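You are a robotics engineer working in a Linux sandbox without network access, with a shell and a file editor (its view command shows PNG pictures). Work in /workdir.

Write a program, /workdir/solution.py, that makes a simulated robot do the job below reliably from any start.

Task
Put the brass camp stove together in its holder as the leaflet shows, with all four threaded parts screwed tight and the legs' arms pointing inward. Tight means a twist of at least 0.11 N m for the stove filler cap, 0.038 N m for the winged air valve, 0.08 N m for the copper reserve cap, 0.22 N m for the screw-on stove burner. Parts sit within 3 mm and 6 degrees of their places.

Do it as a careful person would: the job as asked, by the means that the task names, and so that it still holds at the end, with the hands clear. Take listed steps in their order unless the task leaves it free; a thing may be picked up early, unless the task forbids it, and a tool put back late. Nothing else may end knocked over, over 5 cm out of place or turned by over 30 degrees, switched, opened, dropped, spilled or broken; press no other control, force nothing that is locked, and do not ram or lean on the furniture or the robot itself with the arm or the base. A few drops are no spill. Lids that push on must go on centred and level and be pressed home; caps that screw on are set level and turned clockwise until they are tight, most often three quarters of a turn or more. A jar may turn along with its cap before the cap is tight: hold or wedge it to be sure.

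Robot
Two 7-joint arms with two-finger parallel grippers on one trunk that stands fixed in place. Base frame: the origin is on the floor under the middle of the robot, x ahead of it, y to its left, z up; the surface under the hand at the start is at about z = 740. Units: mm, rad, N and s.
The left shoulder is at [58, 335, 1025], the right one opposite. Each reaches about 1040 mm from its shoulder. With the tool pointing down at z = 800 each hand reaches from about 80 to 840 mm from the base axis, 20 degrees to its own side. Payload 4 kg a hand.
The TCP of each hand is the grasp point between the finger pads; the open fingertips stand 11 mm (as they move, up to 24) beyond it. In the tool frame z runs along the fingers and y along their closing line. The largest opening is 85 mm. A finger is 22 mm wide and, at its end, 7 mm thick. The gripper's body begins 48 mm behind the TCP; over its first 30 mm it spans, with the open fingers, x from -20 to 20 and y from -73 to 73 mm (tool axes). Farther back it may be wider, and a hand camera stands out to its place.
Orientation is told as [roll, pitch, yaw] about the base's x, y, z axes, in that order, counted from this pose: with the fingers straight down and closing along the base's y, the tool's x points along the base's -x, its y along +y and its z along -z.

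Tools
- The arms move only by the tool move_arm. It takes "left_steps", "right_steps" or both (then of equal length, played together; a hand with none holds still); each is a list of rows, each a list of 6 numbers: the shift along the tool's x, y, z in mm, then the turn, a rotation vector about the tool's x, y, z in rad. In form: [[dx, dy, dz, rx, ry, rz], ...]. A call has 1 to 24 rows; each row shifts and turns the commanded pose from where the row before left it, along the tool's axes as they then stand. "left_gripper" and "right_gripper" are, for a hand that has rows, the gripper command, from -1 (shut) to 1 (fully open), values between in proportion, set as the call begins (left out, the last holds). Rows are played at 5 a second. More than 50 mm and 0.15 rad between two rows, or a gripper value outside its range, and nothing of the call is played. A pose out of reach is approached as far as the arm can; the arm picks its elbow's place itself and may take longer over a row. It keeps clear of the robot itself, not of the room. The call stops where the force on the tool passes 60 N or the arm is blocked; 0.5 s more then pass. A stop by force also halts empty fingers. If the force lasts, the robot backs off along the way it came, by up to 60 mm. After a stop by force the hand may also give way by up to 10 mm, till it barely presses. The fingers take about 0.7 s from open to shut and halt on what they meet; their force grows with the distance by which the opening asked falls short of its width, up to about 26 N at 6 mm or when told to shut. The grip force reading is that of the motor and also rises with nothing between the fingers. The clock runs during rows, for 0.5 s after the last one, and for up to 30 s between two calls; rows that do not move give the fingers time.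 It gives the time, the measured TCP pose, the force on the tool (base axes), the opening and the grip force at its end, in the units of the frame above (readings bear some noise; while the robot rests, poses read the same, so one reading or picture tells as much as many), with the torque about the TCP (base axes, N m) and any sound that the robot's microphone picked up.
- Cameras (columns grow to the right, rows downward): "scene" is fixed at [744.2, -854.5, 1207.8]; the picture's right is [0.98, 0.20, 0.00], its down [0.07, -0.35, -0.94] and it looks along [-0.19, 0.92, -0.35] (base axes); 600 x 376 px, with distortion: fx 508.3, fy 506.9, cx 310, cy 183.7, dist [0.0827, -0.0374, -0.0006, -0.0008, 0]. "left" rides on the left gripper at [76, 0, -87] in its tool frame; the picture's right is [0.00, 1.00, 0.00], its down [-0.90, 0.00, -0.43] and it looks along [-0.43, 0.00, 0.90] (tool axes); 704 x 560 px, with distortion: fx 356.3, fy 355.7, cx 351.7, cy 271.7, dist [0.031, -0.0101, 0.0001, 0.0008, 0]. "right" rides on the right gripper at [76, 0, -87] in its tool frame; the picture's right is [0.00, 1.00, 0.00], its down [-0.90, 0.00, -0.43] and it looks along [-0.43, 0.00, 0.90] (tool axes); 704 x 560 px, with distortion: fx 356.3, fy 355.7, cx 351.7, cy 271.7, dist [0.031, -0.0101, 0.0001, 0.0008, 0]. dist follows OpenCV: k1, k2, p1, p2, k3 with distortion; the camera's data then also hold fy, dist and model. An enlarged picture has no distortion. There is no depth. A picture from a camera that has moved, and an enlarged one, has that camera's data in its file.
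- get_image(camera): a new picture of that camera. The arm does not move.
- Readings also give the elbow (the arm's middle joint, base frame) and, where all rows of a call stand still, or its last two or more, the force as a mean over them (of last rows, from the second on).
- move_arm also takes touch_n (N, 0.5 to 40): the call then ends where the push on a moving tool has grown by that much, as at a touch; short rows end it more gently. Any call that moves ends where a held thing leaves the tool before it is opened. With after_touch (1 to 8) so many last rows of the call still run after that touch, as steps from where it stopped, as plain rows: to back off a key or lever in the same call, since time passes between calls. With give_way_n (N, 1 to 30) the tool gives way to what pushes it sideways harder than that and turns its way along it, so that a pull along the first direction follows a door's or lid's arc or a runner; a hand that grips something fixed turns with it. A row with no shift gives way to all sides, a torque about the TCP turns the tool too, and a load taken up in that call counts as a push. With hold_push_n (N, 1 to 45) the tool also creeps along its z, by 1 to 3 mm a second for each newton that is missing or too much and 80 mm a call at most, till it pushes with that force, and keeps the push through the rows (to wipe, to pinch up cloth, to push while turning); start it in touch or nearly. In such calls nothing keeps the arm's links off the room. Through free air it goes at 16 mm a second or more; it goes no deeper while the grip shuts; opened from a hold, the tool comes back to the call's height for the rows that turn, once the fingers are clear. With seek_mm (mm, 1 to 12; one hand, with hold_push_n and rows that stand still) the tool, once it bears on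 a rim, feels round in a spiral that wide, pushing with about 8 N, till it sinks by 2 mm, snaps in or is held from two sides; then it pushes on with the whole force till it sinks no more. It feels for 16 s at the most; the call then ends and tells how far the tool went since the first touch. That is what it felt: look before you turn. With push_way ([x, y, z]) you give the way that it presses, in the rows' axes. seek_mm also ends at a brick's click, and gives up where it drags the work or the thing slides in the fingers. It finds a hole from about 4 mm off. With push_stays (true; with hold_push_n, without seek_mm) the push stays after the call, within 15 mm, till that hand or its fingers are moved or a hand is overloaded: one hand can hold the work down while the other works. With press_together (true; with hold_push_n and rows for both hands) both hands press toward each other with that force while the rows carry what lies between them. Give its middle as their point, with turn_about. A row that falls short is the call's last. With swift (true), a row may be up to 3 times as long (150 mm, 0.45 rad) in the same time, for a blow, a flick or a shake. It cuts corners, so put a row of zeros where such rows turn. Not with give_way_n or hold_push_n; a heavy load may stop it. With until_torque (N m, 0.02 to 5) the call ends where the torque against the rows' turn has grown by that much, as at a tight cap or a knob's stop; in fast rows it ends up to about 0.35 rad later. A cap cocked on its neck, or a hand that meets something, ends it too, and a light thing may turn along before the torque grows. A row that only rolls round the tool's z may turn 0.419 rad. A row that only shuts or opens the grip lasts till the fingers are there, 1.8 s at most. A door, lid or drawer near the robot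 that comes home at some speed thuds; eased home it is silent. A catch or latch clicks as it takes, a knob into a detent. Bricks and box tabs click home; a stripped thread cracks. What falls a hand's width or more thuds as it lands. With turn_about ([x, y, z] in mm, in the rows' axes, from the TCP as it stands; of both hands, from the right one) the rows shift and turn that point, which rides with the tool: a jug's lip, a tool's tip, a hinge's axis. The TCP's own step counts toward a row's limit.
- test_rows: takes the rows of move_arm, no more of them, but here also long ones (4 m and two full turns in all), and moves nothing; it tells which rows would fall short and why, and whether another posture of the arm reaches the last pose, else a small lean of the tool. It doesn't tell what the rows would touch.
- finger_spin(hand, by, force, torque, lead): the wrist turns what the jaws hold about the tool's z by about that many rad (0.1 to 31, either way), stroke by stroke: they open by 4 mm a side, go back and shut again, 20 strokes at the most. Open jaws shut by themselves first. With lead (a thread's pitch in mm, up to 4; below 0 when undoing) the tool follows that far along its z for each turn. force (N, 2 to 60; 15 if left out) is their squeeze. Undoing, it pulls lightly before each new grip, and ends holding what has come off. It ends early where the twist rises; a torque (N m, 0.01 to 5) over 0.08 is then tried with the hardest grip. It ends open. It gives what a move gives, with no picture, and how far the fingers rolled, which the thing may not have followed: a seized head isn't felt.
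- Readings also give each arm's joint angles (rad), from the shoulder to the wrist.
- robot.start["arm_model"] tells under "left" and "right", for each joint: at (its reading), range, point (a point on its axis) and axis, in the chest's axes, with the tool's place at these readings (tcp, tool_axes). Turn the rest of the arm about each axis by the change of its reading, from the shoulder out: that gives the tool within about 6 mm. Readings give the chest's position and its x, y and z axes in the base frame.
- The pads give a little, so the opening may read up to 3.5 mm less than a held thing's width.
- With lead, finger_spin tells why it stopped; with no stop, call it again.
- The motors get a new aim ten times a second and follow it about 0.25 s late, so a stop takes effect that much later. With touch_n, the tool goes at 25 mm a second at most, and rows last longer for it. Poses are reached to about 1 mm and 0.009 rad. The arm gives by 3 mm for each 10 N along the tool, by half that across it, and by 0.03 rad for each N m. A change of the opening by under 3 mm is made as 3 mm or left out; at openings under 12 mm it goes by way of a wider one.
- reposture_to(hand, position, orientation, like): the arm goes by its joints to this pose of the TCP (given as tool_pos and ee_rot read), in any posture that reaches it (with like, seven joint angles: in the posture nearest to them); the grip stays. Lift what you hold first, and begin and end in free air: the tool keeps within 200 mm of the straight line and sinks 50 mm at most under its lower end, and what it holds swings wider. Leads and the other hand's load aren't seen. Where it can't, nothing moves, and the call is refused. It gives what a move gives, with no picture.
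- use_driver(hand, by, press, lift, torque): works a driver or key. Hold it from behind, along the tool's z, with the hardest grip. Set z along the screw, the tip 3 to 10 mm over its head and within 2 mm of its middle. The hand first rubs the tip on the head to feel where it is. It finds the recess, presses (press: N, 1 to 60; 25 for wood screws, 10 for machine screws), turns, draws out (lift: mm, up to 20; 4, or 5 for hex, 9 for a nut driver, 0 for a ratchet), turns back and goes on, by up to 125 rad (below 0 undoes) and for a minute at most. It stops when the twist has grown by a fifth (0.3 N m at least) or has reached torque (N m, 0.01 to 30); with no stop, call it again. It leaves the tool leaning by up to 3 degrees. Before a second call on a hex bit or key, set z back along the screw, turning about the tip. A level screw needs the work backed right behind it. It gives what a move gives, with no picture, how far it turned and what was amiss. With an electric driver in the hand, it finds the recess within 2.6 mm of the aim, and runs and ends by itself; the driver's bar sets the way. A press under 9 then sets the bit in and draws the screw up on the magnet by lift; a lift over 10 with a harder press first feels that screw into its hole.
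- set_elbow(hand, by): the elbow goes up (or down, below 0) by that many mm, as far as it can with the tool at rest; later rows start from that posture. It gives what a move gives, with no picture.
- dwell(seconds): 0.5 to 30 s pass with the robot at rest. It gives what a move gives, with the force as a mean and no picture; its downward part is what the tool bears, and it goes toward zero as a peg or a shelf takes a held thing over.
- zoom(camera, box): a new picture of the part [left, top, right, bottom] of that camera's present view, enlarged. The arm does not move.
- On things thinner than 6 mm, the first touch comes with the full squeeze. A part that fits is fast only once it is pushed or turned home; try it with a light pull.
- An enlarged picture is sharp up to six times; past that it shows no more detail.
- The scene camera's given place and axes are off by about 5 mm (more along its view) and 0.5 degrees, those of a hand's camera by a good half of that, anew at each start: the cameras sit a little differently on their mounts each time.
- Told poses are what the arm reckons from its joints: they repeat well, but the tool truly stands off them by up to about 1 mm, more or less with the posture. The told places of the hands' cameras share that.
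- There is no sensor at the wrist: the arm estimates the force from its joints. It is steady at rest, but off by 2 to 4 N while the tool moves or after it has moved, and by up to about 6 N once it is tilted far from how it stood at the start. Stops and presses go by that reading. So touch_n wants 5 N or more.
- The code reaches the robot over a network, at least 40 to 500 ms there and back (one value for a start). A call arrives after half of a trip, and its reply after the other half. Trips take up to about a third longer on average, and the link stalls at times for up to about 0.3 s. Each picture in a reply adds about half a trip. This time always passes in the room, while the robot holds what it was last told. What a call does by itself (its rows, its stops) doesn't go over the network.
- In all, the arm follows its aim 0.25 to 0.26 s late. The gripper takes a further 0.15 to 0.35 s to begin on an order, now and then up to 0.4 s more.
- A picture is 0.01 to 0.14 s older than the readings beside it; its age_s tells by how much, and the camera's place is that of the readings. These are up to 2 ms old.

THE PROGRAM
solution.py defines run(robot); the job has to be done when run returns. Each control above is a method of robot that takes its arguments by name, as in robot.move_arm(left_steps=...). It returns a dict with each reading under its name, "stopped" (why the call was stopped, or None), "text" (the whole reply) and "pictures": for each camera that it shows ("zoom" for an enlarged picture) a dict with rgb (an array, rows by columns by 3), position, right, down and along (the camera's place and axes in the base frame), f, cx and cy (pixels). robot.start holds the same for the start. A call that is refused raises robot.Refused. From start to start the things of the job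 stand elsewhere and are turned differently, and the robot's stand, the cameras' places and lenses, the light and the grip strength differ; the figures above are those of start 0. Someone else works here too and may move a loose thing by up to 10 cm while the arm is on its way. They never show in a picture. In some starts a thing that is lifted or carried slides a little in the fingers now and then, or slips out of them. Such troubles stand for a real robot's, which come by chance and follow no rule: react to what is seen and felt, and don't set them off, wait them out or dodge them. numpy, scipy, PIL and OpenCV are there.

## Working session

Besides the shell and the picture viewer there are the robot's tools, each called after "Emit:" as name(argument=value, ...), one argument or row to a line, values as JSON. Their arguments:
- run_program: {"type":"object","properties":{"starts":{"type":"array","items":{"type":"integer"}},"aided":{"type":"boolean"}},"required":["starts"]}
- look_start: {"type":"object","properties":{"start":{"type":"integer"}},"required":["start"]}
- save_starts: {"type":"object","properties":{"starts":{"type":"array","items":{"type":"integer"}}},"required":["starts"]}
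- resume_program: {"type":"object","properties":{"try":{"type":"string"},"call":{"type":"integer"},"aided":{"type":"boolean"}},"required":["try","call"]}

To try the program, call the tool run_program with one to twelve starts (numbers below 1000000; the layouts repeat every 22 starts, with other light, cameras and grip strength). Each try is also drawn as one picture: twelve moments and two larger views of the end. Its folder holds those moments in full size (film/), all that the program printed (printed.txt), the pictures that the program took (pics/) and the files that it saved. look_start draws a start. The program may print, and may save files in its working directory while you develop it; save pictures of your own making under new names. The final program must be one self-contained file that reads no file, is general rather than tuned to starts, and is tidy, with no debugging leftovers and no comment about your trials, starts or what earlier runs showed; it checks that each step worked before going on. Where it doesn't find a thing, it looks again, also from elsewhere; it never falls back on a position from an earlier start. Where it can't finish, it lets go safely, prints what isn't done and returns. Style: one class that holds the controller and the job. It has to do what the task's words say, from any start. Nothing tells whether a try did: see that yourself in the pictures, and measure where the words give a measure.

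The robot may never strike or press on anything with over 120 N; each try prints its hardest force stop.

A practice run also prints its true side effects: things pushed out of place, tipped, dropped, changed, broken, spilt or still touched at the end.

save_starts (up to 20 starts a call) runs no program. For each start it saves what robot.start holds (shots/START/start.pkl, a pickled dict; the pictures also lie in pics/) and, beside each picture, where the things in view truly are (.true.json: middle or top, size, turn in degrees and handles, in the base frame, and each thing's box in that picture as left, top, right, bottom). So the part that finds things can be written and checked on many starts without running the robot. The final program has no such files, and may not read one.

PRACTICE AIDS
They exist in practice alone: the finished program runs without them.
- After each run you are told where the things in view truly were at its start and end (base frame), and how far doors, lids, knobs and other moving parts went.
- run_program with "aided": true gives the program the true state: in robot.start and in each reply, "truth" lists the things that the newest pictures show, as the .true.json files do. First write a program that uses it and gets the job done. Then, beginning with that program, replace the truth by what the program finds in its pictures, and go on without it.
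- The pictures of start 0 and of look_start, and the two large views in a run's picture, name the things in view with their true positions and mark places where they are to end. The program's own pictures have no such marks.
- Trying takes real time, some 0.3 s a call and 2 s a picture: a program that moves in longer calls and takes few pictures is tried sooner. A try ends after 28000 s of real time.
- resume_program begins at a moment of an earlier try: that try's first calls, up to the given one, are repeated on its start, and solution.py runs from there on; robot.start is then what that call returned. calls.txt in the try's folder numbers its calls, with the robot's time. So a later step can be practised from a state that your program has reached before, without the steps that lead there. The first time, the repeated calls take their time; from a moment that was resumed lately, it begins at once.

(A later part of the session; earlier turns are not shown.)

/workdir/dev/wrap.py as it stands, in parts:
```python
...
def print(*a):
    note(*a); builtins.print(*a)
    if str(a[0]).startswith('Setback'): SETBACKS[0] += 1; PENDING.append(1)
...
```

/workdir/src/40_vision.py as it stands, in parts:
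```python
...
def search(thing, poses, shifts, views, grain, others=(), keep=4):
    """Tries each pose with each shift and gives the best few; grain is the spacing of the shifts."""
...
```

```bash
cd /workdir; grep -n "== air valve" runs/046_start4/log.txt | head -3; awk '/== air valve/{f=1} f' runs/046_start4/log.txt | head -70 | cut -c1-220
```

```text
27:  98   234 == air valve real 799
80: 315   602 == air valve real 1237
84: 327   630 == air valve real 1264
  98   234 == air valve real 799
 104   246  found l [592.9 -81.6 751. ] tilt 114.8 moved 1 [2, 0.63, 0.68, 0.85]
hunt reserve cap [([803, -16, 762], 0.57)]
 104   246 == reserve cap real 816
 111   261  found r [802.9 -16.2 753.3] tilt 1.5 moved 1 [2, 0.55, 0.6, 0.92]
hunt filler cap [([686, -268, 752], 0.78), ([919, -172, 756], 0.09)]
 111   261 == filler cap real 841
 117   270  found r [ 685.5 -268.3  740.4] tilt 0.2 moved 1 [2, 0.73, 0.79, 0.86]
 117   270 == filler cap real 850
 123   276  found r [ 685.5 -268.   740.2] tilt 0.8 moved 0 [2, 0.66, 0.72, 0.88]
 123   276  plan r seat 0 cost 14 w 25 gap 6 lean 1/0 tip [0. 0. 1.] 6s
 130   288  reach: part moved [ 0.  -0.1  0. ] err [ 0.1 -0.  -0.1]
 131   290    touch=5 [ 685.5 -267.9  762.7] F [-2.2  0.2  2.8] Mz 0.08 gap 38.1 
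 133   293  picked 25.5
 137   298  held [-0.5 -0.1  0.7] [ 0.  -1.3  0. ] 0.73 269
 137   298  body [ 0.1 -0.  -0. ] 0.0 0.65 857
 142   305    touch=5 [640.2 -10.5 844.2] F [-0.3 -0.4  1.1] Mz 0.11 gap 25.5 r7 the force on the tool ch
 142   305  let go at [ -0.2 -45.1  70.8]
 144   308 == filler cap real 895
 151   314  body [ 0.  -0.2 -0. ] 0.1 0.70 674
 151   314  found r [640.1 -10.9 820.3] tilt 0.4 misfit [0.5 3.3 0.4 0. ] [2, 0.78, 0.85, 0.96]
 160   326  reach: part moved [ 0.5 -0.1  0.2] err [ 0.3  0.5 -0.9]
 190   394    until=0.24 [641.2 -11.2 841.7] F [ 0.   0.5 -0.8] Mz -0.04 gap 25.2 r5 the torque grew by the a
 195   400  borne 0.14 idle -0.08 open 0.08 [0.3, 0.16, 0.31, 0.22] 4
 196   401  tight? True
 196   401 == filler cap real 1002
 203   407  body [-0.1  0.  -0. ] -0.4 0.69 667
 203   407  found r [639.4 -10.1 816.9] tilt 0.6 misfit [ 0.2 -0.1  0.6  0. ] [2, 0.79, 0.86, 0.96]
 203   407 == reserve cap real 1009
 209   416  found r [802.9 -16.8 752.3] tilt 0.8 moved 1 [2, 0.74, 0.8, 0.8]
 209   416  SHOVE from [802.9 -16.8 752.3] tilt 1
 215   430  SHOVED to [827.1  -1.7 753.1] 15s
 215   430 == reserve cap real 1031
 221   439  found r [822.5  -4.9 752.8] tilt 0.4 moved 6 [2, 0.69, 0.75, 0.95]
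 221   439  plan r seat 0 cost 48 w 23 gap 6 lean 20/20 tip [-7.7  0.   5.2] 1s
 230   451  reach: part moved [ 0.5  0.  -0.1] err [ 0.2 -0.1  1.1]
 231   454    touch=5 [822.4  -5.1 777.2] F [-0.4 -0.7  1.6] Mz 0.17 gap 34.8 r9 the force on the tool ch
 234   457  picked 22.8
 238   461  held [ 0.6 -0.  -0.6] [ 0.1 -0.3  0.1] 0.78 188
 238   461  body [-0.  -0.2 -0. ] -0.2 0.63 779
 243   469    touch=5 [659.7  64.6 844.8] F [0.8 0.5 0.4] Mz 0.11 gap 22.8 r7 the force on the tool ch
 243   469  let go at [-39.1  22.7  70.4]
 245   471 == reserve cap real 1077
 253   484  body [-0.   0.3 -0. ] -0.1 0.56 768
 253   484  found l [660.5  65.4 819.2] tilt 0.9 misfit [0.2 4.  0.9 0. ] [2, 0.67, 0.73, 0.61]
 262   498  reach: part moved [-0.  -0.3  0.1] err [-0.7  0.4 -0.4]
 297   580    until=0.24 [661.   65.1 841.9] F [0.1 0.8 0.7] Mz 0.2 gap 22.5 
 302   589    until=0.24 [660.1  66.5 840.6] F [0.2 1.7 1.3] Mz -0.07 gap 22.8 r3 the torque grew by the a
 307   594  borne 0.13 idle -0.01 open 0.05 [0.25, 0.22, 0.19, 0.18] 4
 308   595  tight? True
 308   595 == reserve cap real 1230
 315   602  body [-0.   0.1 -0. ] -0.1 0.62 656
 315   602  found l [660.5  65.3 815.5] tilt 0.7 misfit [0.2 0.3 0.7 0. ] [2, 0.68, 0.74, 0.78]
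 315   602 == air valve real 1237
 321   611  found l [592.8 -82.  750.9] tilt 114.1 moved 0 [2, 0.73, 0.8, 0.85]
 321   611  SHOVE from [592.8 -82.  750.9] tilt 114
 327   630  SHOVED to [ 601.1 -110.1  752.2] 18s
 327   630 == air valve real 1264
 333   636  found l [ 601.4 -101.   750.6] tilt 114.3 moved 9 [2, 0.69, 0.76, 0.85]
 333   636  plan r [ 685.2 -185.1  762.3] 114 cost 118 w 25 gap 6 lean 1/1 tip [ 0.   2.7 16.8] 14s
 343   672  reach: part moved [-0.1  0.4 -0.2] err [-0.2 -0.4 -0.1]
 344   675    touch=5 [604.4 -87.6 763.1] F [-0.5  1.8  1.6] Mz 0.03 gap 35.1 r8 the force on the tool ch
 347   678  picked 24.9
 351   686  held [-0.2 -0.   0.4] [-0.  -1.8 -0. ] 0.78 176
 354   692    touch=5 [ 683.  -199.4  776.6] F [-1.1  0.7  1.2] Mz 0.08 gap 24.9 r11 the force on the tool ch
 354   692  let go at [ 158.  -135.4   13.3]
 356   694 == air valve real 1338
 362   699  found r [ 685.9 -185.6  761.4] tilt 112.5 moved 1 [2, 0.58, 0.64, 0.84]
 362   699  plan r [ 683.4 -195.6  756.8] 8 cost 75 w 25 gap 6 lean 53/52 tip [ 0.  -1.8  4.4] 12s
 370   719  reach: part moved [-0.3  0.   0.2] err [-0.4 -0.2 -0.9]
```

```bash
cd /workdir; grep -n "" runs/046_start4/log.txt | sed -n 96,135p | cut -c1-220; echo; echo ==== 2; awk '$1>=775 && $1<=880' runs/046_start2/log.txt | cut -c1-220; awk '$1>=1105 && $1<=1240' runs/046_start2/log.txt | cut -c1-220
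```

```text
96: 370   719  reach: part moved [-0.3  0.   0.2] err [-0.4 -0.2 -0.9]
97: 371   721    touch=5 [ 681.1 -209.5  775.5] F [ 2.7  0.4 -2. ] Mz 0.36 gap 36.0 r6 the force on the tool ch
98: 374   724  picked 24.9
99: 377   731  held [ 0.2 -0.1  0.4] [-0.   2.4 -0.1] 0.66 148
100: 380   737    touch=5 [ 680.3 -216.   774.9] F [1.7 2.5 3.1] Mz 0.31 gap 24.9 
101: 380   737  let go at [ 163.7 -142.9    6.3]
102: 382   740 == air valve real 1393
103: 388   747  found r [ 683.4 -196.6  752.7] tilt 0.2 moved 3 [2, 0.6, 0.67, 0.92]
104: 388   747  plan r seat 0 cost 14 w 25 gap 6 lean 0/0 tip [0.  0.  8.5] 0s
105: 396   758  reach: part moved [ 0.  -0.   0.2] err [-0.5  0.8 -0.2]
106: 398   760  picked 24.9
107: 402   764  held [-1.5 -0.1  1.4] [0.2 0.2 0.1] 0.69 250
108: 402   764  body [ 0.1 -0.1 -0. ] -0.0 0.64 777
109: 407   771    touch=5 [639.9 -10.7 870.3] F [-1.3  0.3  0.4] Mz 0.04 gap 24.9 r6 the force on the tool ch
110: 407   771  let go at [ -0.3 -45.1  87.3]
111: 409   774    [639.5 -10.4 915. ] F [-0.9 -0.1 -2.3] Mz 0.02 gap 37.2  heard: thud, thud
112: 409   774 == air valve real 1427
113: 419   792  body [ 0.2 -0.1 -0. ] 0.1 0.64 941
114: 419   792  WEAK r [636.4  -1.5 839.7] tilt 106.2 misfit [  4.9   8.5 106.2   0. ] [3, 0.3, 0.32, 0.84]
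115:hunt air valve [([608, 38, 824], 0.19), ([675, -48, 811], 0.14)]
116: 437   848  WEAK r [606.7  26.8 815.7] tilt 92.9 moved 12 [3, 0.25, 0.37, 0.41]
117: 446   876  WEAK r [693.1 -46.9 801.3] tilt 87.9 moved 30 [3, 0.27, 0.62, 0.24]
118: 455   905  WEAK r [648.8 -26.5 818.5] tilt 41.8 moved 26 [3, 0.21, 0.23, 0.94]
119: 464   936  WEAK r [599.   22.7 812.9] tilt 47.4 moved 14 [3, 0.18, 0.23, 0.5]
120: 474   973  WEAK l [664.5  39.2 849.3] tilt 178.2 moved 22 [3, 0.2, 0.21, 0.94]
121: 483  1002  WEAK l [709.6  79.  802.3] tilt 18.4 moved 16 [3, 0.18, 0.33, 0.32]
122: 492  1028  WEAK l [646.5  75.1 835.9] tilt 167.2 moved 8 [3, 0.19, 0.23, 0.54]
123: 501  1052  WEAK l [674.   17.7 830.8] tilt 129.9 moved 22 [3, 0.14, 0.32, 0.93]
124: 510  1077  WEAK l [717.2  76.3 809.4] tilt 74.1 moved 11 [3, 0.26, 0.33, 0.54]
125: 519  1103  WEAK l [736.3  24.6 811.2] tilt 37.1 moved 20 [3, 0.22, 0.24, 0.59]
126:hunt air valve [([631, 74, 827], 0.15), ([682, 48, 843], 0.15)]
127: 566  1210  WEAK l [642.1  78.  811. ] tilt 48.3 moved 30 [3, 0.17, 0.23, 0.59]
128: 575  1241  WEAK l [675.8  49.9 845.5] tilt 51.1 moved 8 [3, 0.17, 0.18, 0.67]
129: 584  1270  WEAK l [673.7  90.  804.2] tilt 45.2 moved 29 [3, 0.17, 0.3, 0.58]
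130: 593  1296  WEAK l [634.3   1.4 827.2] tilt 106.4 moved 5 [3, 0.21, 0.23, 0.85]
131: 602  1325  WEAK l [625.6 -19.8 815.4] tilt 20.1 moved 12 [3, 0.26, 0.29, 0.65]
132: 611  1355  WEAK l [626.9 -18.1 816.2] tilt 11.2 moved 3 [3, 0.23, 0.25, 0.66]
133: 620  1383  WEAK l [606.5  41.7 805.7] tilt 73.1 moved 18 [3, 0.35, 0.38, 0.64]
134: 630  1418  WEAK r [709.4 -18.2 800. ] tilt 21.5 moved 31 [3, 0.17, 0.44, 0.59]
135: 639  1450  WEAK r [636.4 -14.9 832.9] tilt 124.2 misfit [ 10.9   1.7 124.2   0. ] [3, 0.22, 0.26, 0.9]

==== 2
 778  1317  body [-0. -0. -0.] 0.0 0.64 1042
 778  1317  found r [601.7 -50.  814.7] tilt 0.0 misfit [ 0.5 -0.5  0.   0. ] [2, 0.66, 0.85, 0.49]
 778  1317 == leg real 2338
 784  1323  found r [320.8  -5.8 751.6] tilt 2.4 moved 1 [2, 0.68, 0.74, 0.91]
 784  1323  plan r seat 0 cost 18 w 6 gap 6 lean 2/0 tip [  0.   0. 100.] 7s
 793  1342  reach: part moved [ 0.5  0.9 -0.1] err [ 0.2  0.6 -0.1]
 798  1346  picked 6.4
 801  1358 UNWIND None [0.532, 1.058, 0.127, 0.475, -0.065, 1.639, 0.305]
 805  1375  RECOVER 6.4 40.4
 810  1392    touch=5 [322.2  -4.  874.3] F [ 0.  -0.8  2. ] Mz 0.07 gap 6.4 
 810  1392  let go at [-227.8 -167.9    0.8]
 812  1394    [322.3  -4.4 919. ] F [-0.8 -0.5  2.3] Mz -0.04 gap 15.9  heard: thud, thud, thud, thud
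 812  1394 == leg real 2451
 821  1413  WEAK r [258.1  15.9 803.8] tilt 76.4 moved 86 [3, 0.15, 0.15, 0.9]
 841  1497  WEAK r [293.  -56.7 768. ] tilt 89.3 moved 144 [3, 0.15, 0.16, 0.93]
 850  1527  found r [355.8 -31.5 752.2] tilt 2.9 moved 11 [3, 0.45, 0.48, 0.83]
 850  1527  plan l seat 0 cost 27 w 6 gap 6 lean 3/0 tip [  0.   0. 106.] 0s
 860  1555  reach: part moved [ 1.1 -3.3 -0. ] err [ 0.4 -0.  -0.1]
 865  1560  picked 6.4
 865  1560  RECOVER 6.4 41.0
 868  1580    touch=5 [356.6 -34.  902.3] F [2.  0.7 2.3] Mz 0.01 gap 6.4 r4 the force on the tool ch
 868  1580  let go at [-184.8 -164.    23. ]
 870  1583 == leg real 2818
 879  1600  WEAK l [394.  -30.1 775.6] tilt 21.4 moved 40 [3, 0.18, 0.19, 0.89]
1110  2354  WEAK r [272.   49.4 742.8] tilt 86.0 moved 9 [3, 0.19, 0.2, 0.96]
1110  2354  no plan
1110  2354  SHOVE from [367.6 -38.4 765.6] tilt 95
1110  2354  RECOVER 15.9 0.0
1110  2354 == leg real 4085
1116  2392  found r [367.1 -34.  777.5] tilt 100.1 moved 13 [2, 0.64, 0.68, 0.95]
1116  2392  plan l seat 0 cost 166 w 6 gap 6 lean 25/75 tip [-0.  -4.2 80.2] 1s
1125  2407  reach: part moved [ 0.5 -0.   0.5] err [ 0.1 -0.6 -0.5]
1127  2409  picked 6.4
1131  2426  held [ 0.9 -0.3  0.5] [-0.1 -0.4 -0.4] 0.58 230
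1131  2426  body [-0.5 -0.1 -0. ] 0.4 0.69 399
1134  2432    touch=5 [ 601.3 -123.7  890.7] F [ 2.6 -1.3  2.9] Mz 0.4 gap 6.4 r7 the force on the tool ch
1135  2449    hold_=8 seek_=3 [ 598.1 -124.1  889.2] F [1.4 0.9 9.9] Mz 0.31 gap 6.4  ince the first touch: [-3.1, -0.5, -1.7]
1137  2452    touch=5 [ 600.  -124.5  889.3] F [1.  0.1 3.3] Mz 0.12 gap 6.4 r4 the force on the tool ch
1140  2453  held [-1.6 -0.1  1.9] [-0.1 -2.1 -0.3] 0.67 201
1140  2453  body [-0.2 -0.1 -0. ] 0.2 0.68 412
1140  2453  let go at [ 62.1 -35.3  53.4]
1142  2458 == leg real 4212
1153  2482  body [-0.2 -0.2  0. ] 0.1 0.61 1169
1153  2482  WEAK r [ 618.7 -119.6  796.2] tilt 1.6 misfit [ 1.3 12.9  1.6  8.5] [3, 0.4, 0.42, 0.79]
1153  2482  STRAIGHTEN
1161  2506    touch=5 [ 614.  -100.4  932.5] F [ 0.1 -0.1  2.9] Mz 0.05 gap 0.0 r6 the force on the tool ch
1163  2509 == leg real 4270
1173  2529  body [ 0.  -0.1  0. ] 0.1 0.59 1036
1173  2529  found r [ 619.1 -119.8  783. ] tilt 1.4 misfit [ 0.8 -0.3  1.4  0.7] [3, 0.54, 0.57, 0.82]
1173  2529 == leg real 4295
1182  2549  WEAK r [413.1 -93.9 817.6] tilt 87.3 moved 101 [3, 0.14, 0.15, 0.79]
1197  2607  found r [390.4 -70.5 752.2] tilt 2.9 moved 12 [2, 0.49, 0.54, 0.83]
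1197  2607  plan r [358.6 -39.3 752. ] 0 cost 23 w 6 gap 6 lean 40/40 tip [-0.  -5.1 45.9] 44s
1206  2650  reach: part moved [-0.4  1.2  0.9] err [-0.  -0.   0.9]
1210  2654  picked 6.4
1213  2657  held [-0.4 -0.1  0.6] [-0.1 -0.4 -0.1] 0.70 92
1215  2660    touch=7 [352.7 -30.4 838.6] F [-1.2 -4.6  0.6] Mz 0.23 gap 6.4 r2 the force on the tool ch
1216  2677    hold_=8 seek_=4 [352.9 -30.1 838.3] F [-2.4 -4.1  6.2] Mz 0.15 gap 6.4   since the first touch: [0.1, 0.0, -0.2]
1218  2679    touch=5 [352.9 -29.7 838.1] F [-1.9 -3.7 -0.6] Mz 0.27 gap 6.4 r3 the force on the tool ch
1218  2679  let go at [-179.5 -162.3   23.5]
1220  2682 == leg real 4546
1221  2684    [321.7  -0.7 998.8] F [ 0.5 -2.2  1.3] Mz -0.03 gap 18.8  heard: thud, thud, thud
1229  2699  WEAK r [317.7   3.5 869.1] tilt 109.7 moved 113 [3, 0.14, 0.15, 0.84]
```

```bash
cd /workdir; cat /tmp/tl.py; cat dev/pv.py; ls runs/046_start4/pics | awk -F_ '$1>=385 && $1<=420' | grep png; sed -n 396,412p runs/046_start4/calls.txt | cut -c1-260
```

```text
import sys,glob,cv2,numpy as np,json
d='/workdir/runs/'+sys.argv[1]; a,b=int(sys.argv[2]),int(sys.argv[3]); cols=int(sys.argv[4]); w=int(sys.argv[5]); only=sys.argv[6] if len(sys.argv)>6 else None
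zc=[l.split() for l in open(d+'/calls.txt') if l.split()[-1]=='zoom']
F=sorted(glob.glob(d+'/pics/*_zoom.png'),key=lambda f:int(f.split('/')[-1].split('_')[0]))
assert len(F)==len(zc),(len(F),len(zc))
ims=[]
for z,f in zip(zc,F):
    if a<=int(z[0])<=b:
        j=json.load(open(f[:-4]+'.json')); scene=j['position'][1]<-700
        if only=='scene' and not scene: continue
        im=cv2.resize(cv2.imread(f),(w,int(w*.75)),interpolation=cv2.INTER_AREA); cv2.putText(im,f'{z[0]} {z[1]}s',(5,22),0,.7,(255,255,0),2); ims.append(im)
ims+=[0*ims[0]]*(-len(ims)%cols)
cv2.imwrite('/tmp/a.png',np.vstack([np.hstack(ims[i:i+cols]) for i in range(0,len(ims),cols)])); print(len(ims))
"""pv.py RUN FROM TO [cols w] : tile pictures between calls, with the believed outline"""
exec(open('/workdir/dev/lib.py').read())
a,b=int(sys.argv[2]),int(sys.argv[3]); cols=int(sys.argv[4]) if len(sys.argv)>4 else 4; w=int(sys.argv[5]) if len(sys.argv)>5 else 400
V=run_views('/workdir/runs/'+sys.argv[1],lambda l:a<=l['call']<=b,True)
ims=[]
for v in V:
    im=rgb_of(v).copy(); cv2.putText(im,f"{v.log['call']} {v.camera}",(8,34),0,1.1,(0,255,255),2); ims.append(im)
save('/tmp/a.png',tile(ims,cols,w)); print(len(ims))
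390_zoom.png
399_zoom.png
402_zoom.png
405_zoom.png
418_zoom.png
396 757.7 s move_arm
397 758.9 s move_arm
398 760.3 s move_arm
399 763.0 s move_arm
400 764.0 s dwell
401 764.1 s zoom
402 764.3 s zoom
403 766.8 s move_arm
404 767.6 s move_arm
405 768.4 s move_arm
406 769.1 s move_arm
407 771.0 s move_arm
408 772.1 s move_arm
409 773.5 s move_arm
410 774.6 s move_arm
411 775.7 s dwell
412 775.8 s zoom
```

```bash
cd /workdir; sed -n 790,815p runs/046_start2/calls.txt | cut -c1-420; cat src/30_arm.py
```

```text
790 1339.4 s move_arm
791 1340.2 s move_arm
792 1340.9 s move_arm
793 1341.7 s move_arm
794 1342.8 s move_arm
795 1343.6 s move_arm
796 1344.3 s move_arm
797 1345.1 s move_arm
798 1346.5 s move_arm
799 1352.0 s move_arm
800 1357.0 s move_arm
801 1358.1 s move_arm
802 1360.8 s move_arm
803 1367.3 s reposture_to
804 1372.8 s move_arm
805 1375.2 s move_arm
806 1377.2 s dwell
807 1382.8 s move_arm
808 1387.7 s move_arm
809 1388.8 s move_arm
810 1391.6 s move_arm
811 1392.8 s move_arm
812 1393.9 s move_arm
813 1395.4 s move_arm
814 1396.4 s dwell
815 1396.5 s zoom


# ---------------------------------------------------------------- the arms and hands

SIDES = {"left": 1, "right": -1}
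CAMERAS = (*SIDES, "scene")
UPPER_ARM, FOREARM, WRIST_TO_TCP = 420.8, 314.3, 309.5
POINTING_DOWN = frame(axes=np.diag([-1.0, 1, -1]))
CAMERA = frame((76, 0, -87), np.array([[0, -.9026, -.4305], [1, 0, 0], [0, -.4305, .9026]]))
FULL_OPENING = 85.3
ELBOW_SWING = .3
PAD_LENGTH = 37.5


def shoulder(hand):
    return np.array([60, 330 * SIDES[hand], 1024.7])


def attitude(yaw, pitch=0.0, at=(0, 0, 0)):
    return frame(at) @ turned(Z, yaw) @ turned(Y, pitch) @ POINTING_DOWN


def fingertip(opening):
    """How far the fingertips stand beyond the TCP; the fingers swing on links."""
    return -32.6 + np.sqrt(57.15 ** 2 - (opening / 2 - 5.1) ** 2)


def zyz(axes):
    return (np.arctan2(axes[..., 1, 2], axes[..., 0, 2]), np.arccos(np.clip(axes[..., 2, 2], -1, 1)),
            np.arctan2(axes[..., 2, 1], -axes[..., 2, 0]))


def posture(hand, poses, swing=ELBOW_SWING):
    """The arm for a stack of tool poses, with its elbow up and swung outward."""
    side, root = SIDES[hand], shoulder(hand)
    wrist = poses[:, :3, 3] - WRIST_TO_TCP * poses[:, :3, 2]
    span = np.linalg.norm(wrist - root, axis=1, keepdims=True)
    out = unit(wrist - root)
    up = unit(Z - out * out[:, 2:])
    up = up * np.cos(swing) + np.cross(up, out) * side * np.sin(swing)
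    bend = np.clip((UPPER_ARM ** 2 + span ** 2 - FOREARM ** 2) / (2 * UPPER_ARM * span), -1, 1)
    upper = bend * out + np.sqrt(1 - bend ** 2) * up
    elbow = root + UPPER_ARM * upper
    lower, hinge = unit(wrist - elbow), np.cross(up, out)
    forearm = np.stack([np.cross(hinge, lower), hinge, lower], -1)
    a1, a2, a3 = zyz(np.stack([np.cross(hinge, upper), hinge, upper], -1))
    a4 = np.arccos(np.clip((upper * lower).sum(1), -1, 1))
    a5, a6, a7 = zyz(forearm.transpose(0, 2, 1) @ poses[:, :3, :3] * [-1, -1, 1])
    span = span[:, 0]
    forward = (upper * unit(out * [1, 1, 0])).sum(1)
    slack = np.min([(731 - span) / 100, (span - 270) / 100, 2.9 - abs(a5), a6 - .2, 1.97 - a6, 2.92 - abs(a7),
                    4 * (forward - .12), (wrist[:, 0] - 150) / 100, (wrist[:, 1] * side + 220) / 100], axis=0)
    return Record(joints=np.c_[-side * a1, a2, side * a3, a4, side * a5, a6, side * a7], slack=slack, wrist=wrist,
                  span_room=(731 - span) / 100, elbow=elbow, forearm=forearm, wrist_angles=np.c_[a5, a6, a7])


def sweep(hand, start, goal, by_joints):
    """Tool poses from start to goal; by_joints, the wrist turns the way its joints' ranges allow."""
    ends = posture(hand, np.array([start, goal]))
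    turn = np.linalg.norm(np.diff(ends.wrist_angles, axis=0)) if by_joints else turn_size(start, goal)
    poses = between(start, goal, int(max(gap_between(start, goal) / 12, turn / .068)) + 1)
    if by_joints:
        wrists = np.zeros_like(poses)
        wrists[:, :3, 3] = np.linspace(*ends.wrist, len(poses))
        bends = Rotation.from_euler("ZYZ", np.linspace(*ends.wrist_angles, len(poses))).as_matrix()
        poses[:, :3, :3] = posture(hand, wrists).forearm @ bends * [-1, -1, 1]
    return poses


def hand_solids(opening):
    """What of the hand can hide things from a camera, in the tool frame."""
    half, tip = opening / 2, fingertip(opening)
    solids = [box((-16, 16), (-40, 40), (-100, -51)), tube(45, -330, -100)]
    for side in (1, -1):
        links = [(half + 1, tip - 37), (6, -81), (62, -90), (half + 33, tip - 46), (half + 14, tip - 37)]
        solids += [box((-11.4, 11.4), (side * (half + .3), side * (half + 7.5)), (tip - PAD_LENGTH, tip + .6)),
                   box((-8, 8), (side * (half + 6), side * (half + 14)), (tip - PAD_LENGTH, tip - 5)),
                   prism(links, -20, 20, pose=frame(axes=np.c_[side * Y, Z, side * X]))]
    return solids


def hand_balls(opening):
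    """Rows of centre and radius that fill the hand and wrist, in the tool frame."""
    half, tip = opening / 2, fingertip(opening)

    def grid(xs, ys, zs, radius):
        return [(x, y, z, radius) for x in xs for y in ys for z in zs]

    balls = grid([0], [0], range(-135, -330, -30), 50) + grid([0], (-20, 0, 20), (-75, -100), 25)
    balls += grid((55, 82), [0], [-102], 25) + grid([-42], (-10, 10), (-92, -110), 22)
    balls += grid([60], (-34, -12, 12, 34), [-153], 27)
    for side in (1, -1):
        balls += grid(np.linspace(-11, 11, 5), side * (half + np.array([0, 7])), tip - np.array([0, 4, 9, 15]), 0)
        balls += grid((-7.5, 0, 7.5), [side * (half + 3.5)], tip - np.arange(19, 38, 5), 3.5)
        balls += grid((-4, 4), [side * (half + 9.5)], tip - np.arange(10, 38, 6), 4)
        for a, b in (((half + 9, tip - 45), (13, -81)), ((half + 25, tip - 50), (60, -82))):
            balls += [(x, side * y, z, 10) for x in (-11, 0, 11) for y, z in np.linspace(a, b, 5)]
    return np.array(balls)


def clearance(hand, poses, balls, solids, limit=25.0):
    """For each tool pose, the least room between the arm with its balls and the table or the solids."""
    arm = posture(hand, poses)
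    forearm = arm.wrist[:, None] + np.linspace(.12, 1, 8)[:, None] * (arm.elbow - arm.wrist)[:, None]
    centres = np.concatenate([balls[:, :3] @ poses[:, :3, :3].transpose(0, 2, 1) + poses[:, None, :3, 3], forearm], 1)
    radii = np.r_[balls[:, 3], np.linspace(60, 95, 8)]
    room = np.minimum((centres[..., 2] - radii).min(1, initial=1e4) - TABLE, limit)
    groups = np.arange(0, len(radii), 12)
    low = np.minimum.reduceat(centres - radii[:, None], groups, 1)
    high = np.maximum.reduceat(centres + radii[:, None], groups, 1)
    for s in solids:
        middle = apply(s.pose, Z * sum(s.z) / 2)
        extent = np.abs(s.pose[:3, 2]) * (s.z[1] - s.z[0]) / 2 + s.radius * np.linalg.norm(s.pose[:3, :2], axis=1)
        apart = np.maximum(low - (middle + extent), middle - extent - high).max(2)
        pose, group = np.nonzero(apart < room[:, None])
        if len(pose):
            ball = np.minimum(groups[group, None] + np.arange(12), len(radii) - 1)
            np.minimum.at(room, pose, (distance([s], centres[pose[:, None], ball]) - radii[ball]).min(1))
    return room


def load_balls(kind, in_hand):
    """Balls without radius on the edges and the round walls of a held part, in the tool frame."""
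    flanks = kind.shape.flanks[:, None]
    walls = (flanks[..., :3] + flanks[..., 6:] * circle(17)).reshape(-1, 3)
    points = np.vstack([each[::len(each) // 120 + 1] for each in (kind.shape.points, walls)])
    return np.c_[apply(in_hand, points), np.zeros(len(points))]


def parking(hand):
    return attitude(60 * SIDES[hand], 0, (420, 500 * SIDES[hand], 1060))


def raised(hand, poses, lift):
    """The poses lifted by so much and moved toward or away from the shoulder as far as the arm's reach demands."""
    out = poses[..., :3, 3] - WRIST_TO_TCP * poses[..., :3, 2] - shoulder(hand)
    level, height = np.linalg.norm(out[..., :2], axis=-1), out[..., 2] + lift
    nearest = 72 + np.sqrt(np.maximum(FOREARM ** 2 - (405 - height) ** 2, 0))
    farthest = np.sqrt(np.maximum(725 ** 2 - height ** 2, 0))
    poses = poses.copy()
    poses[..., :3, 3] += Z * lift + unit(out * [1, 1, 0]) * (np.clip(level, nearest, farthest) - level)[..., None]
    return poses


def stride(a, b):
    """About how far the hand's parts move between poses."""
    return np.maximum(gap_between(a, b), 175 * turn_size(a, b))


def lifted_way(hand, line, balls, solids, margin, strain, loaded):
    """The best way along a line of tool poses that rises above it where there is more room, or None.

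    It keeps the margin to the solids and uses up so much strain of the arm's reserve in reach.
    A load is carried low and slowly, so that it comes to no harm if it slips.
    """
    lifts = np.arange(0, max(1100 - line[:, 2, 3].min(), 30), 12)
    poses = np.concatenate([raised(hand, line, lift) for lift in lifts])
    index = np.arange(len(poses)).reshape(len(lifts), -1)
    here, there = index[0, [0, -1]]
    poses[[here, there]] = line[[0, -1]]
    arm, room = posture(hand, poses), clearance(hand, poses, balls, solids, 60)
    needed = np.minimum(*(room[end] - .5 + margin / 90 * stride(poses, poses[end]) for end in (here, there)))
    good = (room > np.minimum(needed, margin)) & (arm.slack + strain > min(0, arm.slack[[here, there]].min() - .05))
    toll = 1 + ((22 if loaded else 35) / np.maximum(room, 3)) ** 3 + loaded * (poses[:, 2, 3] - TABLE) / 100
    a, b = np.hstack([(one.ravel(), other.ravel()) for one, other in (
        (index[:, :-1], index[:, 1:]), (index[:-1], index[1:]),
        (index[:-1, :-1], index[1:, 1:]), (index[1:, :-1], index[:-1, 1:]))])
    joined = good[a] & good[b] & (abs(arm.wrist_angles[a] - arm.wrist_angles[b]).max(1) < .25)
    a, b = a[joined], b[joined]
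    graph = sparse.csr_matrix(((stride(poses[a], poses[b]) + .1) * (toll[a] + toll[b]), (a, b)), (len(poses),) * 2)
    onward = csgraph.dijkstra(graph, False, there, return_predecessors=True)[1]
    way = [poses[here]]
    while here != there:
        if onward[here] < 0:
            return None
        ahead = poses[onward[here]]
        if gap_between(way[-1], ahead) > np.clip(.8 * room[here], 17.5, 25 if loaded else 48) \
                or turn_size(way[-1], ahead) > .145:
            way.append(poses[here])
        here = onward[here]
    return [*way[1:], poses[there]]


def route(hand, start, goal, balls, solids, loaded):
    """Poses from start to goal that keep the arm in reach and clear of the solids, or None."""
    if clearance(hand, goal[None], balls, solids)[0] < 0:
        return None
    back = frame((0, 0, -70))
    middle = (start + goal)[:3, 3] / 2
    detours = [[], [start @ back, goal @ back]]
    detours += [[start @ back, attitude(yaw, 0, at), goal @ back]
                for at in (middle, (520, 80 * SIDES[hand], middle[2])) for yaw in (0, 90, 270, 180)]
    for care, detour, by_joints in itertools.product(((14, 0), (6, .06), (3, .15)), detours, (False, True)):
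        stops = [start, *detour, goal]
        line = np.concatenate([sweep(hand, a, b, by_joints) for a, b in zip(stops, stops[1:])])
        if abs(np.diff(posture(hand, line).wrist_angles, axis=0)).max() < 1:
            way = lifted_way(hand, line, balls, solids, *care, loaded)
            if way:
                return way
    return None


def effort(hand, poses, start):
    """About how many seconds it takes to get to each pose."""
    winding = abs(posture(hand, poses).wrist_angles - posture(hand, start[None]).wrist_angles).max(1)
    return np.max([gap_between(start, poses) / 150, turn_size(start, poses) / .5, winding / .5], axis=0)


def standpoints(hand, point, backs, balls, solids, lowest):
    """Free tool poses that point at the point from these distances."""
    leans = [np.eye(4)] + [turned(Z, at) @ turned(Y, tilt) @ turned(Z, -at)
                           for tilt in (20, 40) for at in range(0, 360, 45)]
    poses = np.array([frame(point) @ lean @ attitude(yaw) @ frame((0, 0, -back))
                      for lean in leans for yaw in range(0, 360, 30) for back in backs])
    poses = poses[(posture(hand, poses).slack > .15) & (poses[:, 2, 3] > lowest)]
    return poses[clearance(hand, poses, balls, solids) > 20]


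def pick_standpoints(hand, poses, start, points, solids, count, twist=0.0, axis=Z):
    """Some poses near each other that show the points from different sides, none of them square to the axis.

    With twist, the poses are also differently turned.
    """
    if not len(poses):
        return []
    eyes = (poses @ CAMERA)[:, :3, 3]
    sights = unit(eyes - points.mean(0))
    rays = np.repeat(eyes, len(points), 0)
    covered = hidden(solids, np.tile(points, (len(eyes), 1)), rays).reshape(len(eyes), -1).mean(1)
    cost = 30 * covered + 25 * np.maximum(.72 - sights[:, 2], 0) + np.linalg.norm(eyes - points.mean(0), axis=1) / 60
    cost += 25 * np.maximum(.5 - abs(sights @ axis), 0)
    sights = np.c_[sights, twist * poses[:, :3, 0]]
    apart, chosen = np.full(len(poses), .85 + twist), []
    for _ in range(count):
        best = np.argmin(cost + effort(hand, poses, chosen[-1] if chosen else start) - 16 * apart)
        chosen.append(poses[best])
        apart = np.minimum(apart, np.linalg.norm(sights - sights[best], axis=1))
    return chosen
```

```bash
cd /workdir; python3 /tmp/tl.py 046_start4 399 416 2 700
```

```text
4
```

View /tmp/a.png

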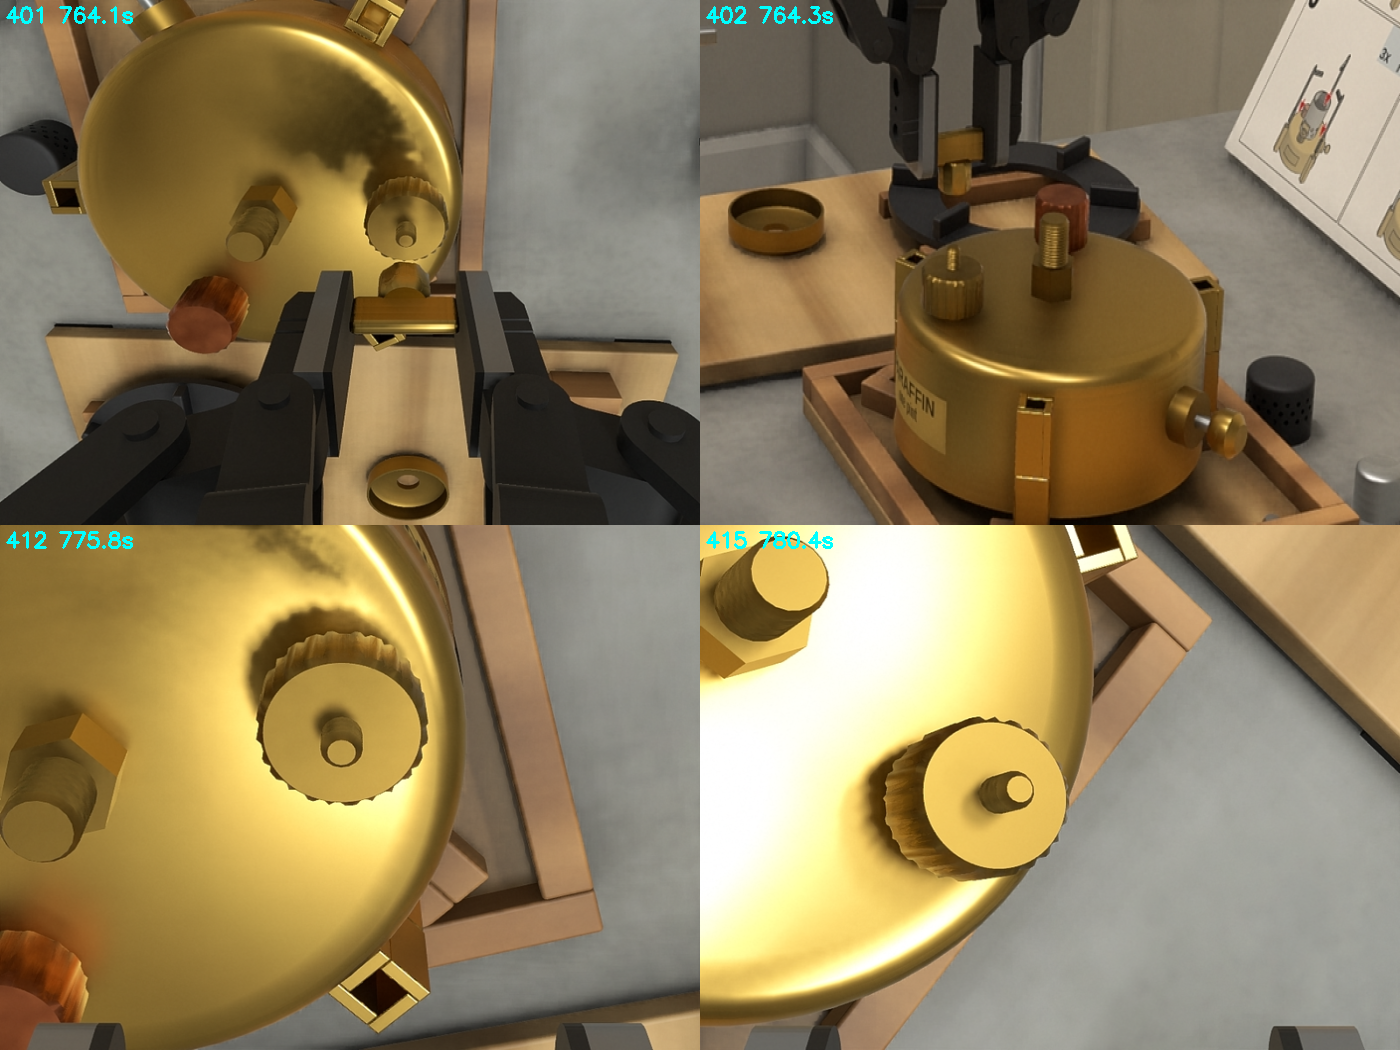

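```bash
cd /workdir; cat > /tmp/lg.py <<'EOF'
import sys,re,glob,collections
import numpy as np
seat={'filler cap':71.6,'reserve cap':69.6,'air valve':85.4,'burner':88.5}
R=collections.defaultdict(list)
for f in sorted(glob.glob('/workdir/runs/0[34]*/log.txt')):
    L=open(f).read().split('\n'); part=None; held=''; touch=''; seek=False
    for i,l in enumerate(L):
        m=re.search(r'== (.*) real',l)
        if m: part=m.group(1); seek=False
        if ' held ' in l: held=re.search(r'held (\[[^\]]*\])',l).group(1)
        if 'seek_' in l: seek=True
        m=re.search(r'let go at \[([^\]]*)\]',l)
        if m and part in seat:
            p=[float(x) for x in m.group(1).split()]
            if np.hypot(*p[:2])<60 and p[2]>60:
                nxt=[x for x in L[i:i+6] if 'found' in x or 'WEAK' in x]
                mm=re.search(r'misfit \[([^\]]*)\]',nxt[0]) if nxt else None
                R[part].append((round(p[2]-seat[part],1),f.split('/')[3],l.split()[0],held,seek,mm.group(1) if mm else None, L[i-1][-60:] ))
for k,v in R.items():
    z=np.array([x[0] for x in v]); print(k,len(v),np.percentile(z,[0,5,25,50,75,95,100]))
    for x in sorted(v)[-8:]: print('   ',*x)
EOF
python3 /tmp/lg.py
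```

```text
Traceback (most recent call last):
  File "/tmp/lg.py", line 10, in <module>
    if ' held ' in l: held=re.search(r'held (\[[^\]]*\])',l).group(1)
                           ^^^^^^^^^^^^^^^^^^^^^^^^^^^^^^^^^^^^^^^
AttributeError: 'NoneType' object has no attribute 'group'
```

```bash
cd /workdir; grep -n "def held_fit" -A48 src/40_vision.py; cat dev/lib.py
```

```text
378:def held_fit(kind, tool, in_hand, views, others):
379-    """The pose of a part between the fingers, where it can only slide and turn along the pads."""
380-    axes = tool[:3, :3]
381-    fine = fit(kind.shape, tool @ in_hand, views, (1, .3, 2, .5, 3, 1), (1.2, .8, .5, .3, .25), others, axes)
382-    poses = [tool @ turned(Y, pivot) @ in_hand for pivot in spread(24, min(6, 200 / kind.size))]
383-    slides = lattice((-8, 0, 8), [0], range(-9, 22 if kind.size < 40 else 34, 6))
384-    found = [each for slide in slides for each in search(
385-        kind.shape, [shifted(pose, axes @ slide) for pose in poses],
386-        lattice(spread(4, 2), [0], spread(2, 2)) @ axes.T, views, 2, others, 1)]
387-    slid = [fit(kind.shape, each.pose, views, (3, .3, 3, .5, 5, 1), (1.5, 1, .6, .3, .25), others, axes)
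388-            for each in found]
389-    best, margin = max(slid, key=lambda each: each.surplus), .025 if len(views) > 1 else .1
390-    return best if best.share > .33 and best.surplus > fine.surplus + margin * fine.count else fine
391-
392-
393-def squeezed(planned, actual):
394-    """A part's pose in the hand once the pads have centred it as planned; along the pads it stays as it was."""
395-    off = np.linalg.inv(planned) @ actual
396-    planned = planned @ turned(Z, heading(off[:3, 0] + np.cross(off[:3, 1], Z)))
397-    off = actual @ np.linalg.inv(planned)
398-    return frame(off[:3, 3] * [1, 0, 1]) @ turned(Y, np.degrees(turn_between(np.eye(4), off)[1])) @ planned
399-
400-
401-def ground(solids, places):
402-    """The places, set down on the highest wide top under each."""
403-    places = np.c_[places[:, :2], np.full(len(places), TABLE)]
404-    for s in solids:
405-        if s.radius > 100 and s.pose[2, 2] > .99 and s.z[1] - s.z[0] < 20:
406-            top = s.pose[2, 3] + s.z[1]
407-            places[(distance([s], places * [1, 1, 0] + Z * (top - .5)) < 0) & (places[:, 2] < top), 2] = top
408-    return places
409-
410-
411-def heights(kind, pose, solids):
412-    """How high the points of a part lie over the tops under them."""
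413-    points = apply(pose, kind.shape.points)
414-    return (points - ground(solids, points))[:, 2]
415-
416-
417-def standing_out(image, mask):
418-    """How far each cell's colour is from the usual one near it; cells at the mask's rim are not judged."""
419-    filled = np.where(mask[..., None], image, np.median(image[mask], axis=0))
420-    usual = cv2.medianBlur(np.clip(filled * 80 + 128.5, 0, 255).astype(np.uint8), 39) / 80 - 1.6
421-    return np.where(cv2.erode(mask.astype(np.uint8), np.ones((5, 5))), np.linalg.norm(image - usual, axis=2), np.inf)
422-
423-
424-def chart(views, middle, reach, solids):
425-    """A map of the flat tops round a place: what each picture shows there and how much that stands out in all."""
426-    axis = spread(reach, CELL)
import glob,pickle,json,sys,time
for _f in sorted(glob.glob('/workdir/src/[0-8]*.py')): exec(compile(open(_f).read(),_f,'exec'))
np.set_printoptions(precision=2,suppress=True,linewidth=170)
def load(f): return pickle.load(open(f,'rb'))
def rgb_of(view): return (255*np.clip((np.exp(view.levels[0])-20)/255,0,1)**.7).astype(np.uint8)
def draw(view,P,col=(0,255,255),im=None):
    if im is None: im=rgb_of(view).copy()
    for u,v in project(view,P):
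        if abs(u)<3000 and abs(v)<3000: cv2.circle(im,(int(u*16),int(v*16)),12,col,-1,cv2.LINE_AA,4)
    return im
def save(f,im): cv2.imwrite(f,im[...,::-1])
def tile(ims,cols,w):
    h=int(w*.8); ims=[cv2.resize(i,(w,h),interpolation=cv2.INTER_AREA) for i in ims]; ims+=[0*ims[0]]*(-len(ims)%cols)
    return np.vstack([np.hstack(ims[i:i+cols]) for i in range(0,len(ims),cols)])
def truths(s):
    T=[]
    for c in ['scene','left','right']:
        for t in json.load(open(f'/workdir/shots/{s}/pics/000_{c}.true.json'))['things']:
            if not any(t['name']==u['name'] and t['centre']==u['centre'] for u in T): T.append(t)
    return T
NAMES = {'stove filler cap': FILLER, 'copper reserve cap': RESERVE, 'winged air valve': VALVE, 'spirit cup': CUP,
         'screw-on stove burner': BURNER, 'inner flame cap': INNER, 'black outer flame cap': OUTER,
         'stove windshield': WINDSHIELD, 'stove leg': LEG, 'iron pot ring': RING}
RUNS={s:f'/workdir/runs/011_start{s}' for s in (1,5,7,11,13,14,15,16)}; RUNS[0]='/workdir/runs/010_start0'
def picture(f):
    j=json.load(open(f[:-4]+'.json')); j={k:(np.array(v) if isinstance(v,list) else v) for k,v in j.items()}
    j['rgb']=cv2.imread(f)[...,::-1].copy(); return j
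def run_views(d,keep=lambda l:True,mounted=False):
    L=load(d+'/log.pkl'); F=sorted(glob.glob(d+'/pics/*_zoom.png'),key=lambda f:int(f.split('/')[-1].split('_')[0]))[-len(L):]; out=[]
    for i,(l,f) in enumerate(zip(L,F)):
        l['index']=i
        if keep(l):
            v=make_view(picture(f),placed(hand_solids(l['opening']),l['tool'])); v.camera=v.hand=l.get('camera',l['hand'])
            v.told=v.pose; v.carrier=shifted(l['tool'],-l['offset']) if v.camera!='scene' else np.eye(4)
            if mounted: v.pose=shifted(v.told if abs(l['mount'][:3,3]).max()<60 else v.carrier,l['offset'])@l['mount']; v.white=l['white']
            v.tag=l['tag']; v.tool=l['tool']; v.log=l; out.append(v)
    return out
def start_views(d):
    return [make_view(picture(f'{d}/pics/000_{c}.png')) for c in ('scene','left','right')]
CAL=load('/workdir/dev/cal.pkl')
def calibrated(s,keep):
    V=run_views(RUNS[s],keep)
    for v in V: v.pose=v.told@CAL[s][1][v.hand]
    return V
def true_fixtures(s):
    out=placed(BODY.solids+HOLDER.solids,CAL[s][0])
    for t in load(RUNS[s]+'/truth.pkl'):
        P=frame((*t['centre'][:2],TABLE))@turned(Z,t['yaw']); k={'stove leaflet':LEAFLET,'stove frame board':RACK,'stove burner board':BOARD}.get(t['name'])
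        if k: out+=placed(k.solids+(BOARD_FITTINGS.solids if k is BOARD else RACK_FITTINGS.solids if k is RACK else []),P)
    return out
def whiten(V,body):
    ring=apply(body,[(r*np.cos(a),r*np.sin(a),-9) for r in (130,160,190) for a in np.arange(0,6.28,.1)])
    for h in set(v.hand for v in V):
        W=[v for v in V if v.hand==h]
        for v in W: v.white=np.zeros(3)
        w=greyest(np.vstack([colours(v,ring,2)[shows(v,ring,placed(BODY.solids[:1],body))] for v in W]))
        for v in W: v.white=w
def job_at(run,call=None,tool=None):
    """A job object in the state that a run had at a call."""
    SS=load(f'/workdir/runs/{run}/states.pkl'); call=max(c for c in SS if call is None or c<=call); S=SS[call]
    job=StoveJob.__new__(StoveJob); job.held=None; job.call_no=call
    job.parts=[Record(kind=kind,lain=[],seat=kind.seats[ORDER[:i].count(kind)]) for i,kind in enumerate(ORDER)]
    for k,v in S.items():
        if k not in ('parts','held','fixtures'): setattr(job,k,v)
    job.fixtures=[Record(**s) for s in S['fixtures']]
    for p,d in zip(job.parts,S['parts']): vars(p).update({k:v for k,v in d.items() if k!='seat'})
    L=[l for l in load(f'/workdir/runs/{run}/log.pkl') if l['call']<=call and l['hand']==job.hand]
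    job._tool=L[-1]['tool']; job._open=L[-1]['opening']; job.tool=lambda:job._tool; job.opening=lambda:job._open
    return job
def clean_views(run,twin,calls,opening):
    """Views of a run without logging, corrected with the calibration of a logged run of the same start."""
    d='/workdir/runs/'+run; job=job_at(twin); L=load(f'/workdir/runs/{twin}/log.pkl'); told={}
    for l in L: told.setdefault(l['camera'],l['mount'])
    zc=[int(l.split()[0]) for l in open(d+'/calls.txt') if l.split()[-1]=='zoom']
    F=sorted(glob.glob(d+'/pics/*_zoom.png'),key=lambda f:int(f.split('/')[-1].split('_')[0])); out={}; tool=None
    lens={h:make_view(picture(f'{d}/pics/000_{h}.png')) for h in SIDES}
    for c,f in zip(zc,F):
        if c in calls:
            p=picture(f); v=make_view(p); cam='scene' if p['position'][1]<-700 else calls[c]; v.camera=cam
            if cam!='scene':
                full=[x for x in L if x['camera']==cam and x['tag']=='over'][0]; G=run_views(f'/workdir/runs/{twin}',lambda l:l['call']==[x for x in L if x['camera']==cam][1]['call'])[0]
                tool=shifted(v.pose@np.linalg.inv(told[cam]),job.offsets[cam]); v.pose=tool@job.mounts[cam]
            else: v.pose=job.mounts['scene']
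            v.tool=tool; v.white=job.whites[cam]; v.screen=placed(hand_solids(opening),tool); out[c]=v
    return job,out
```

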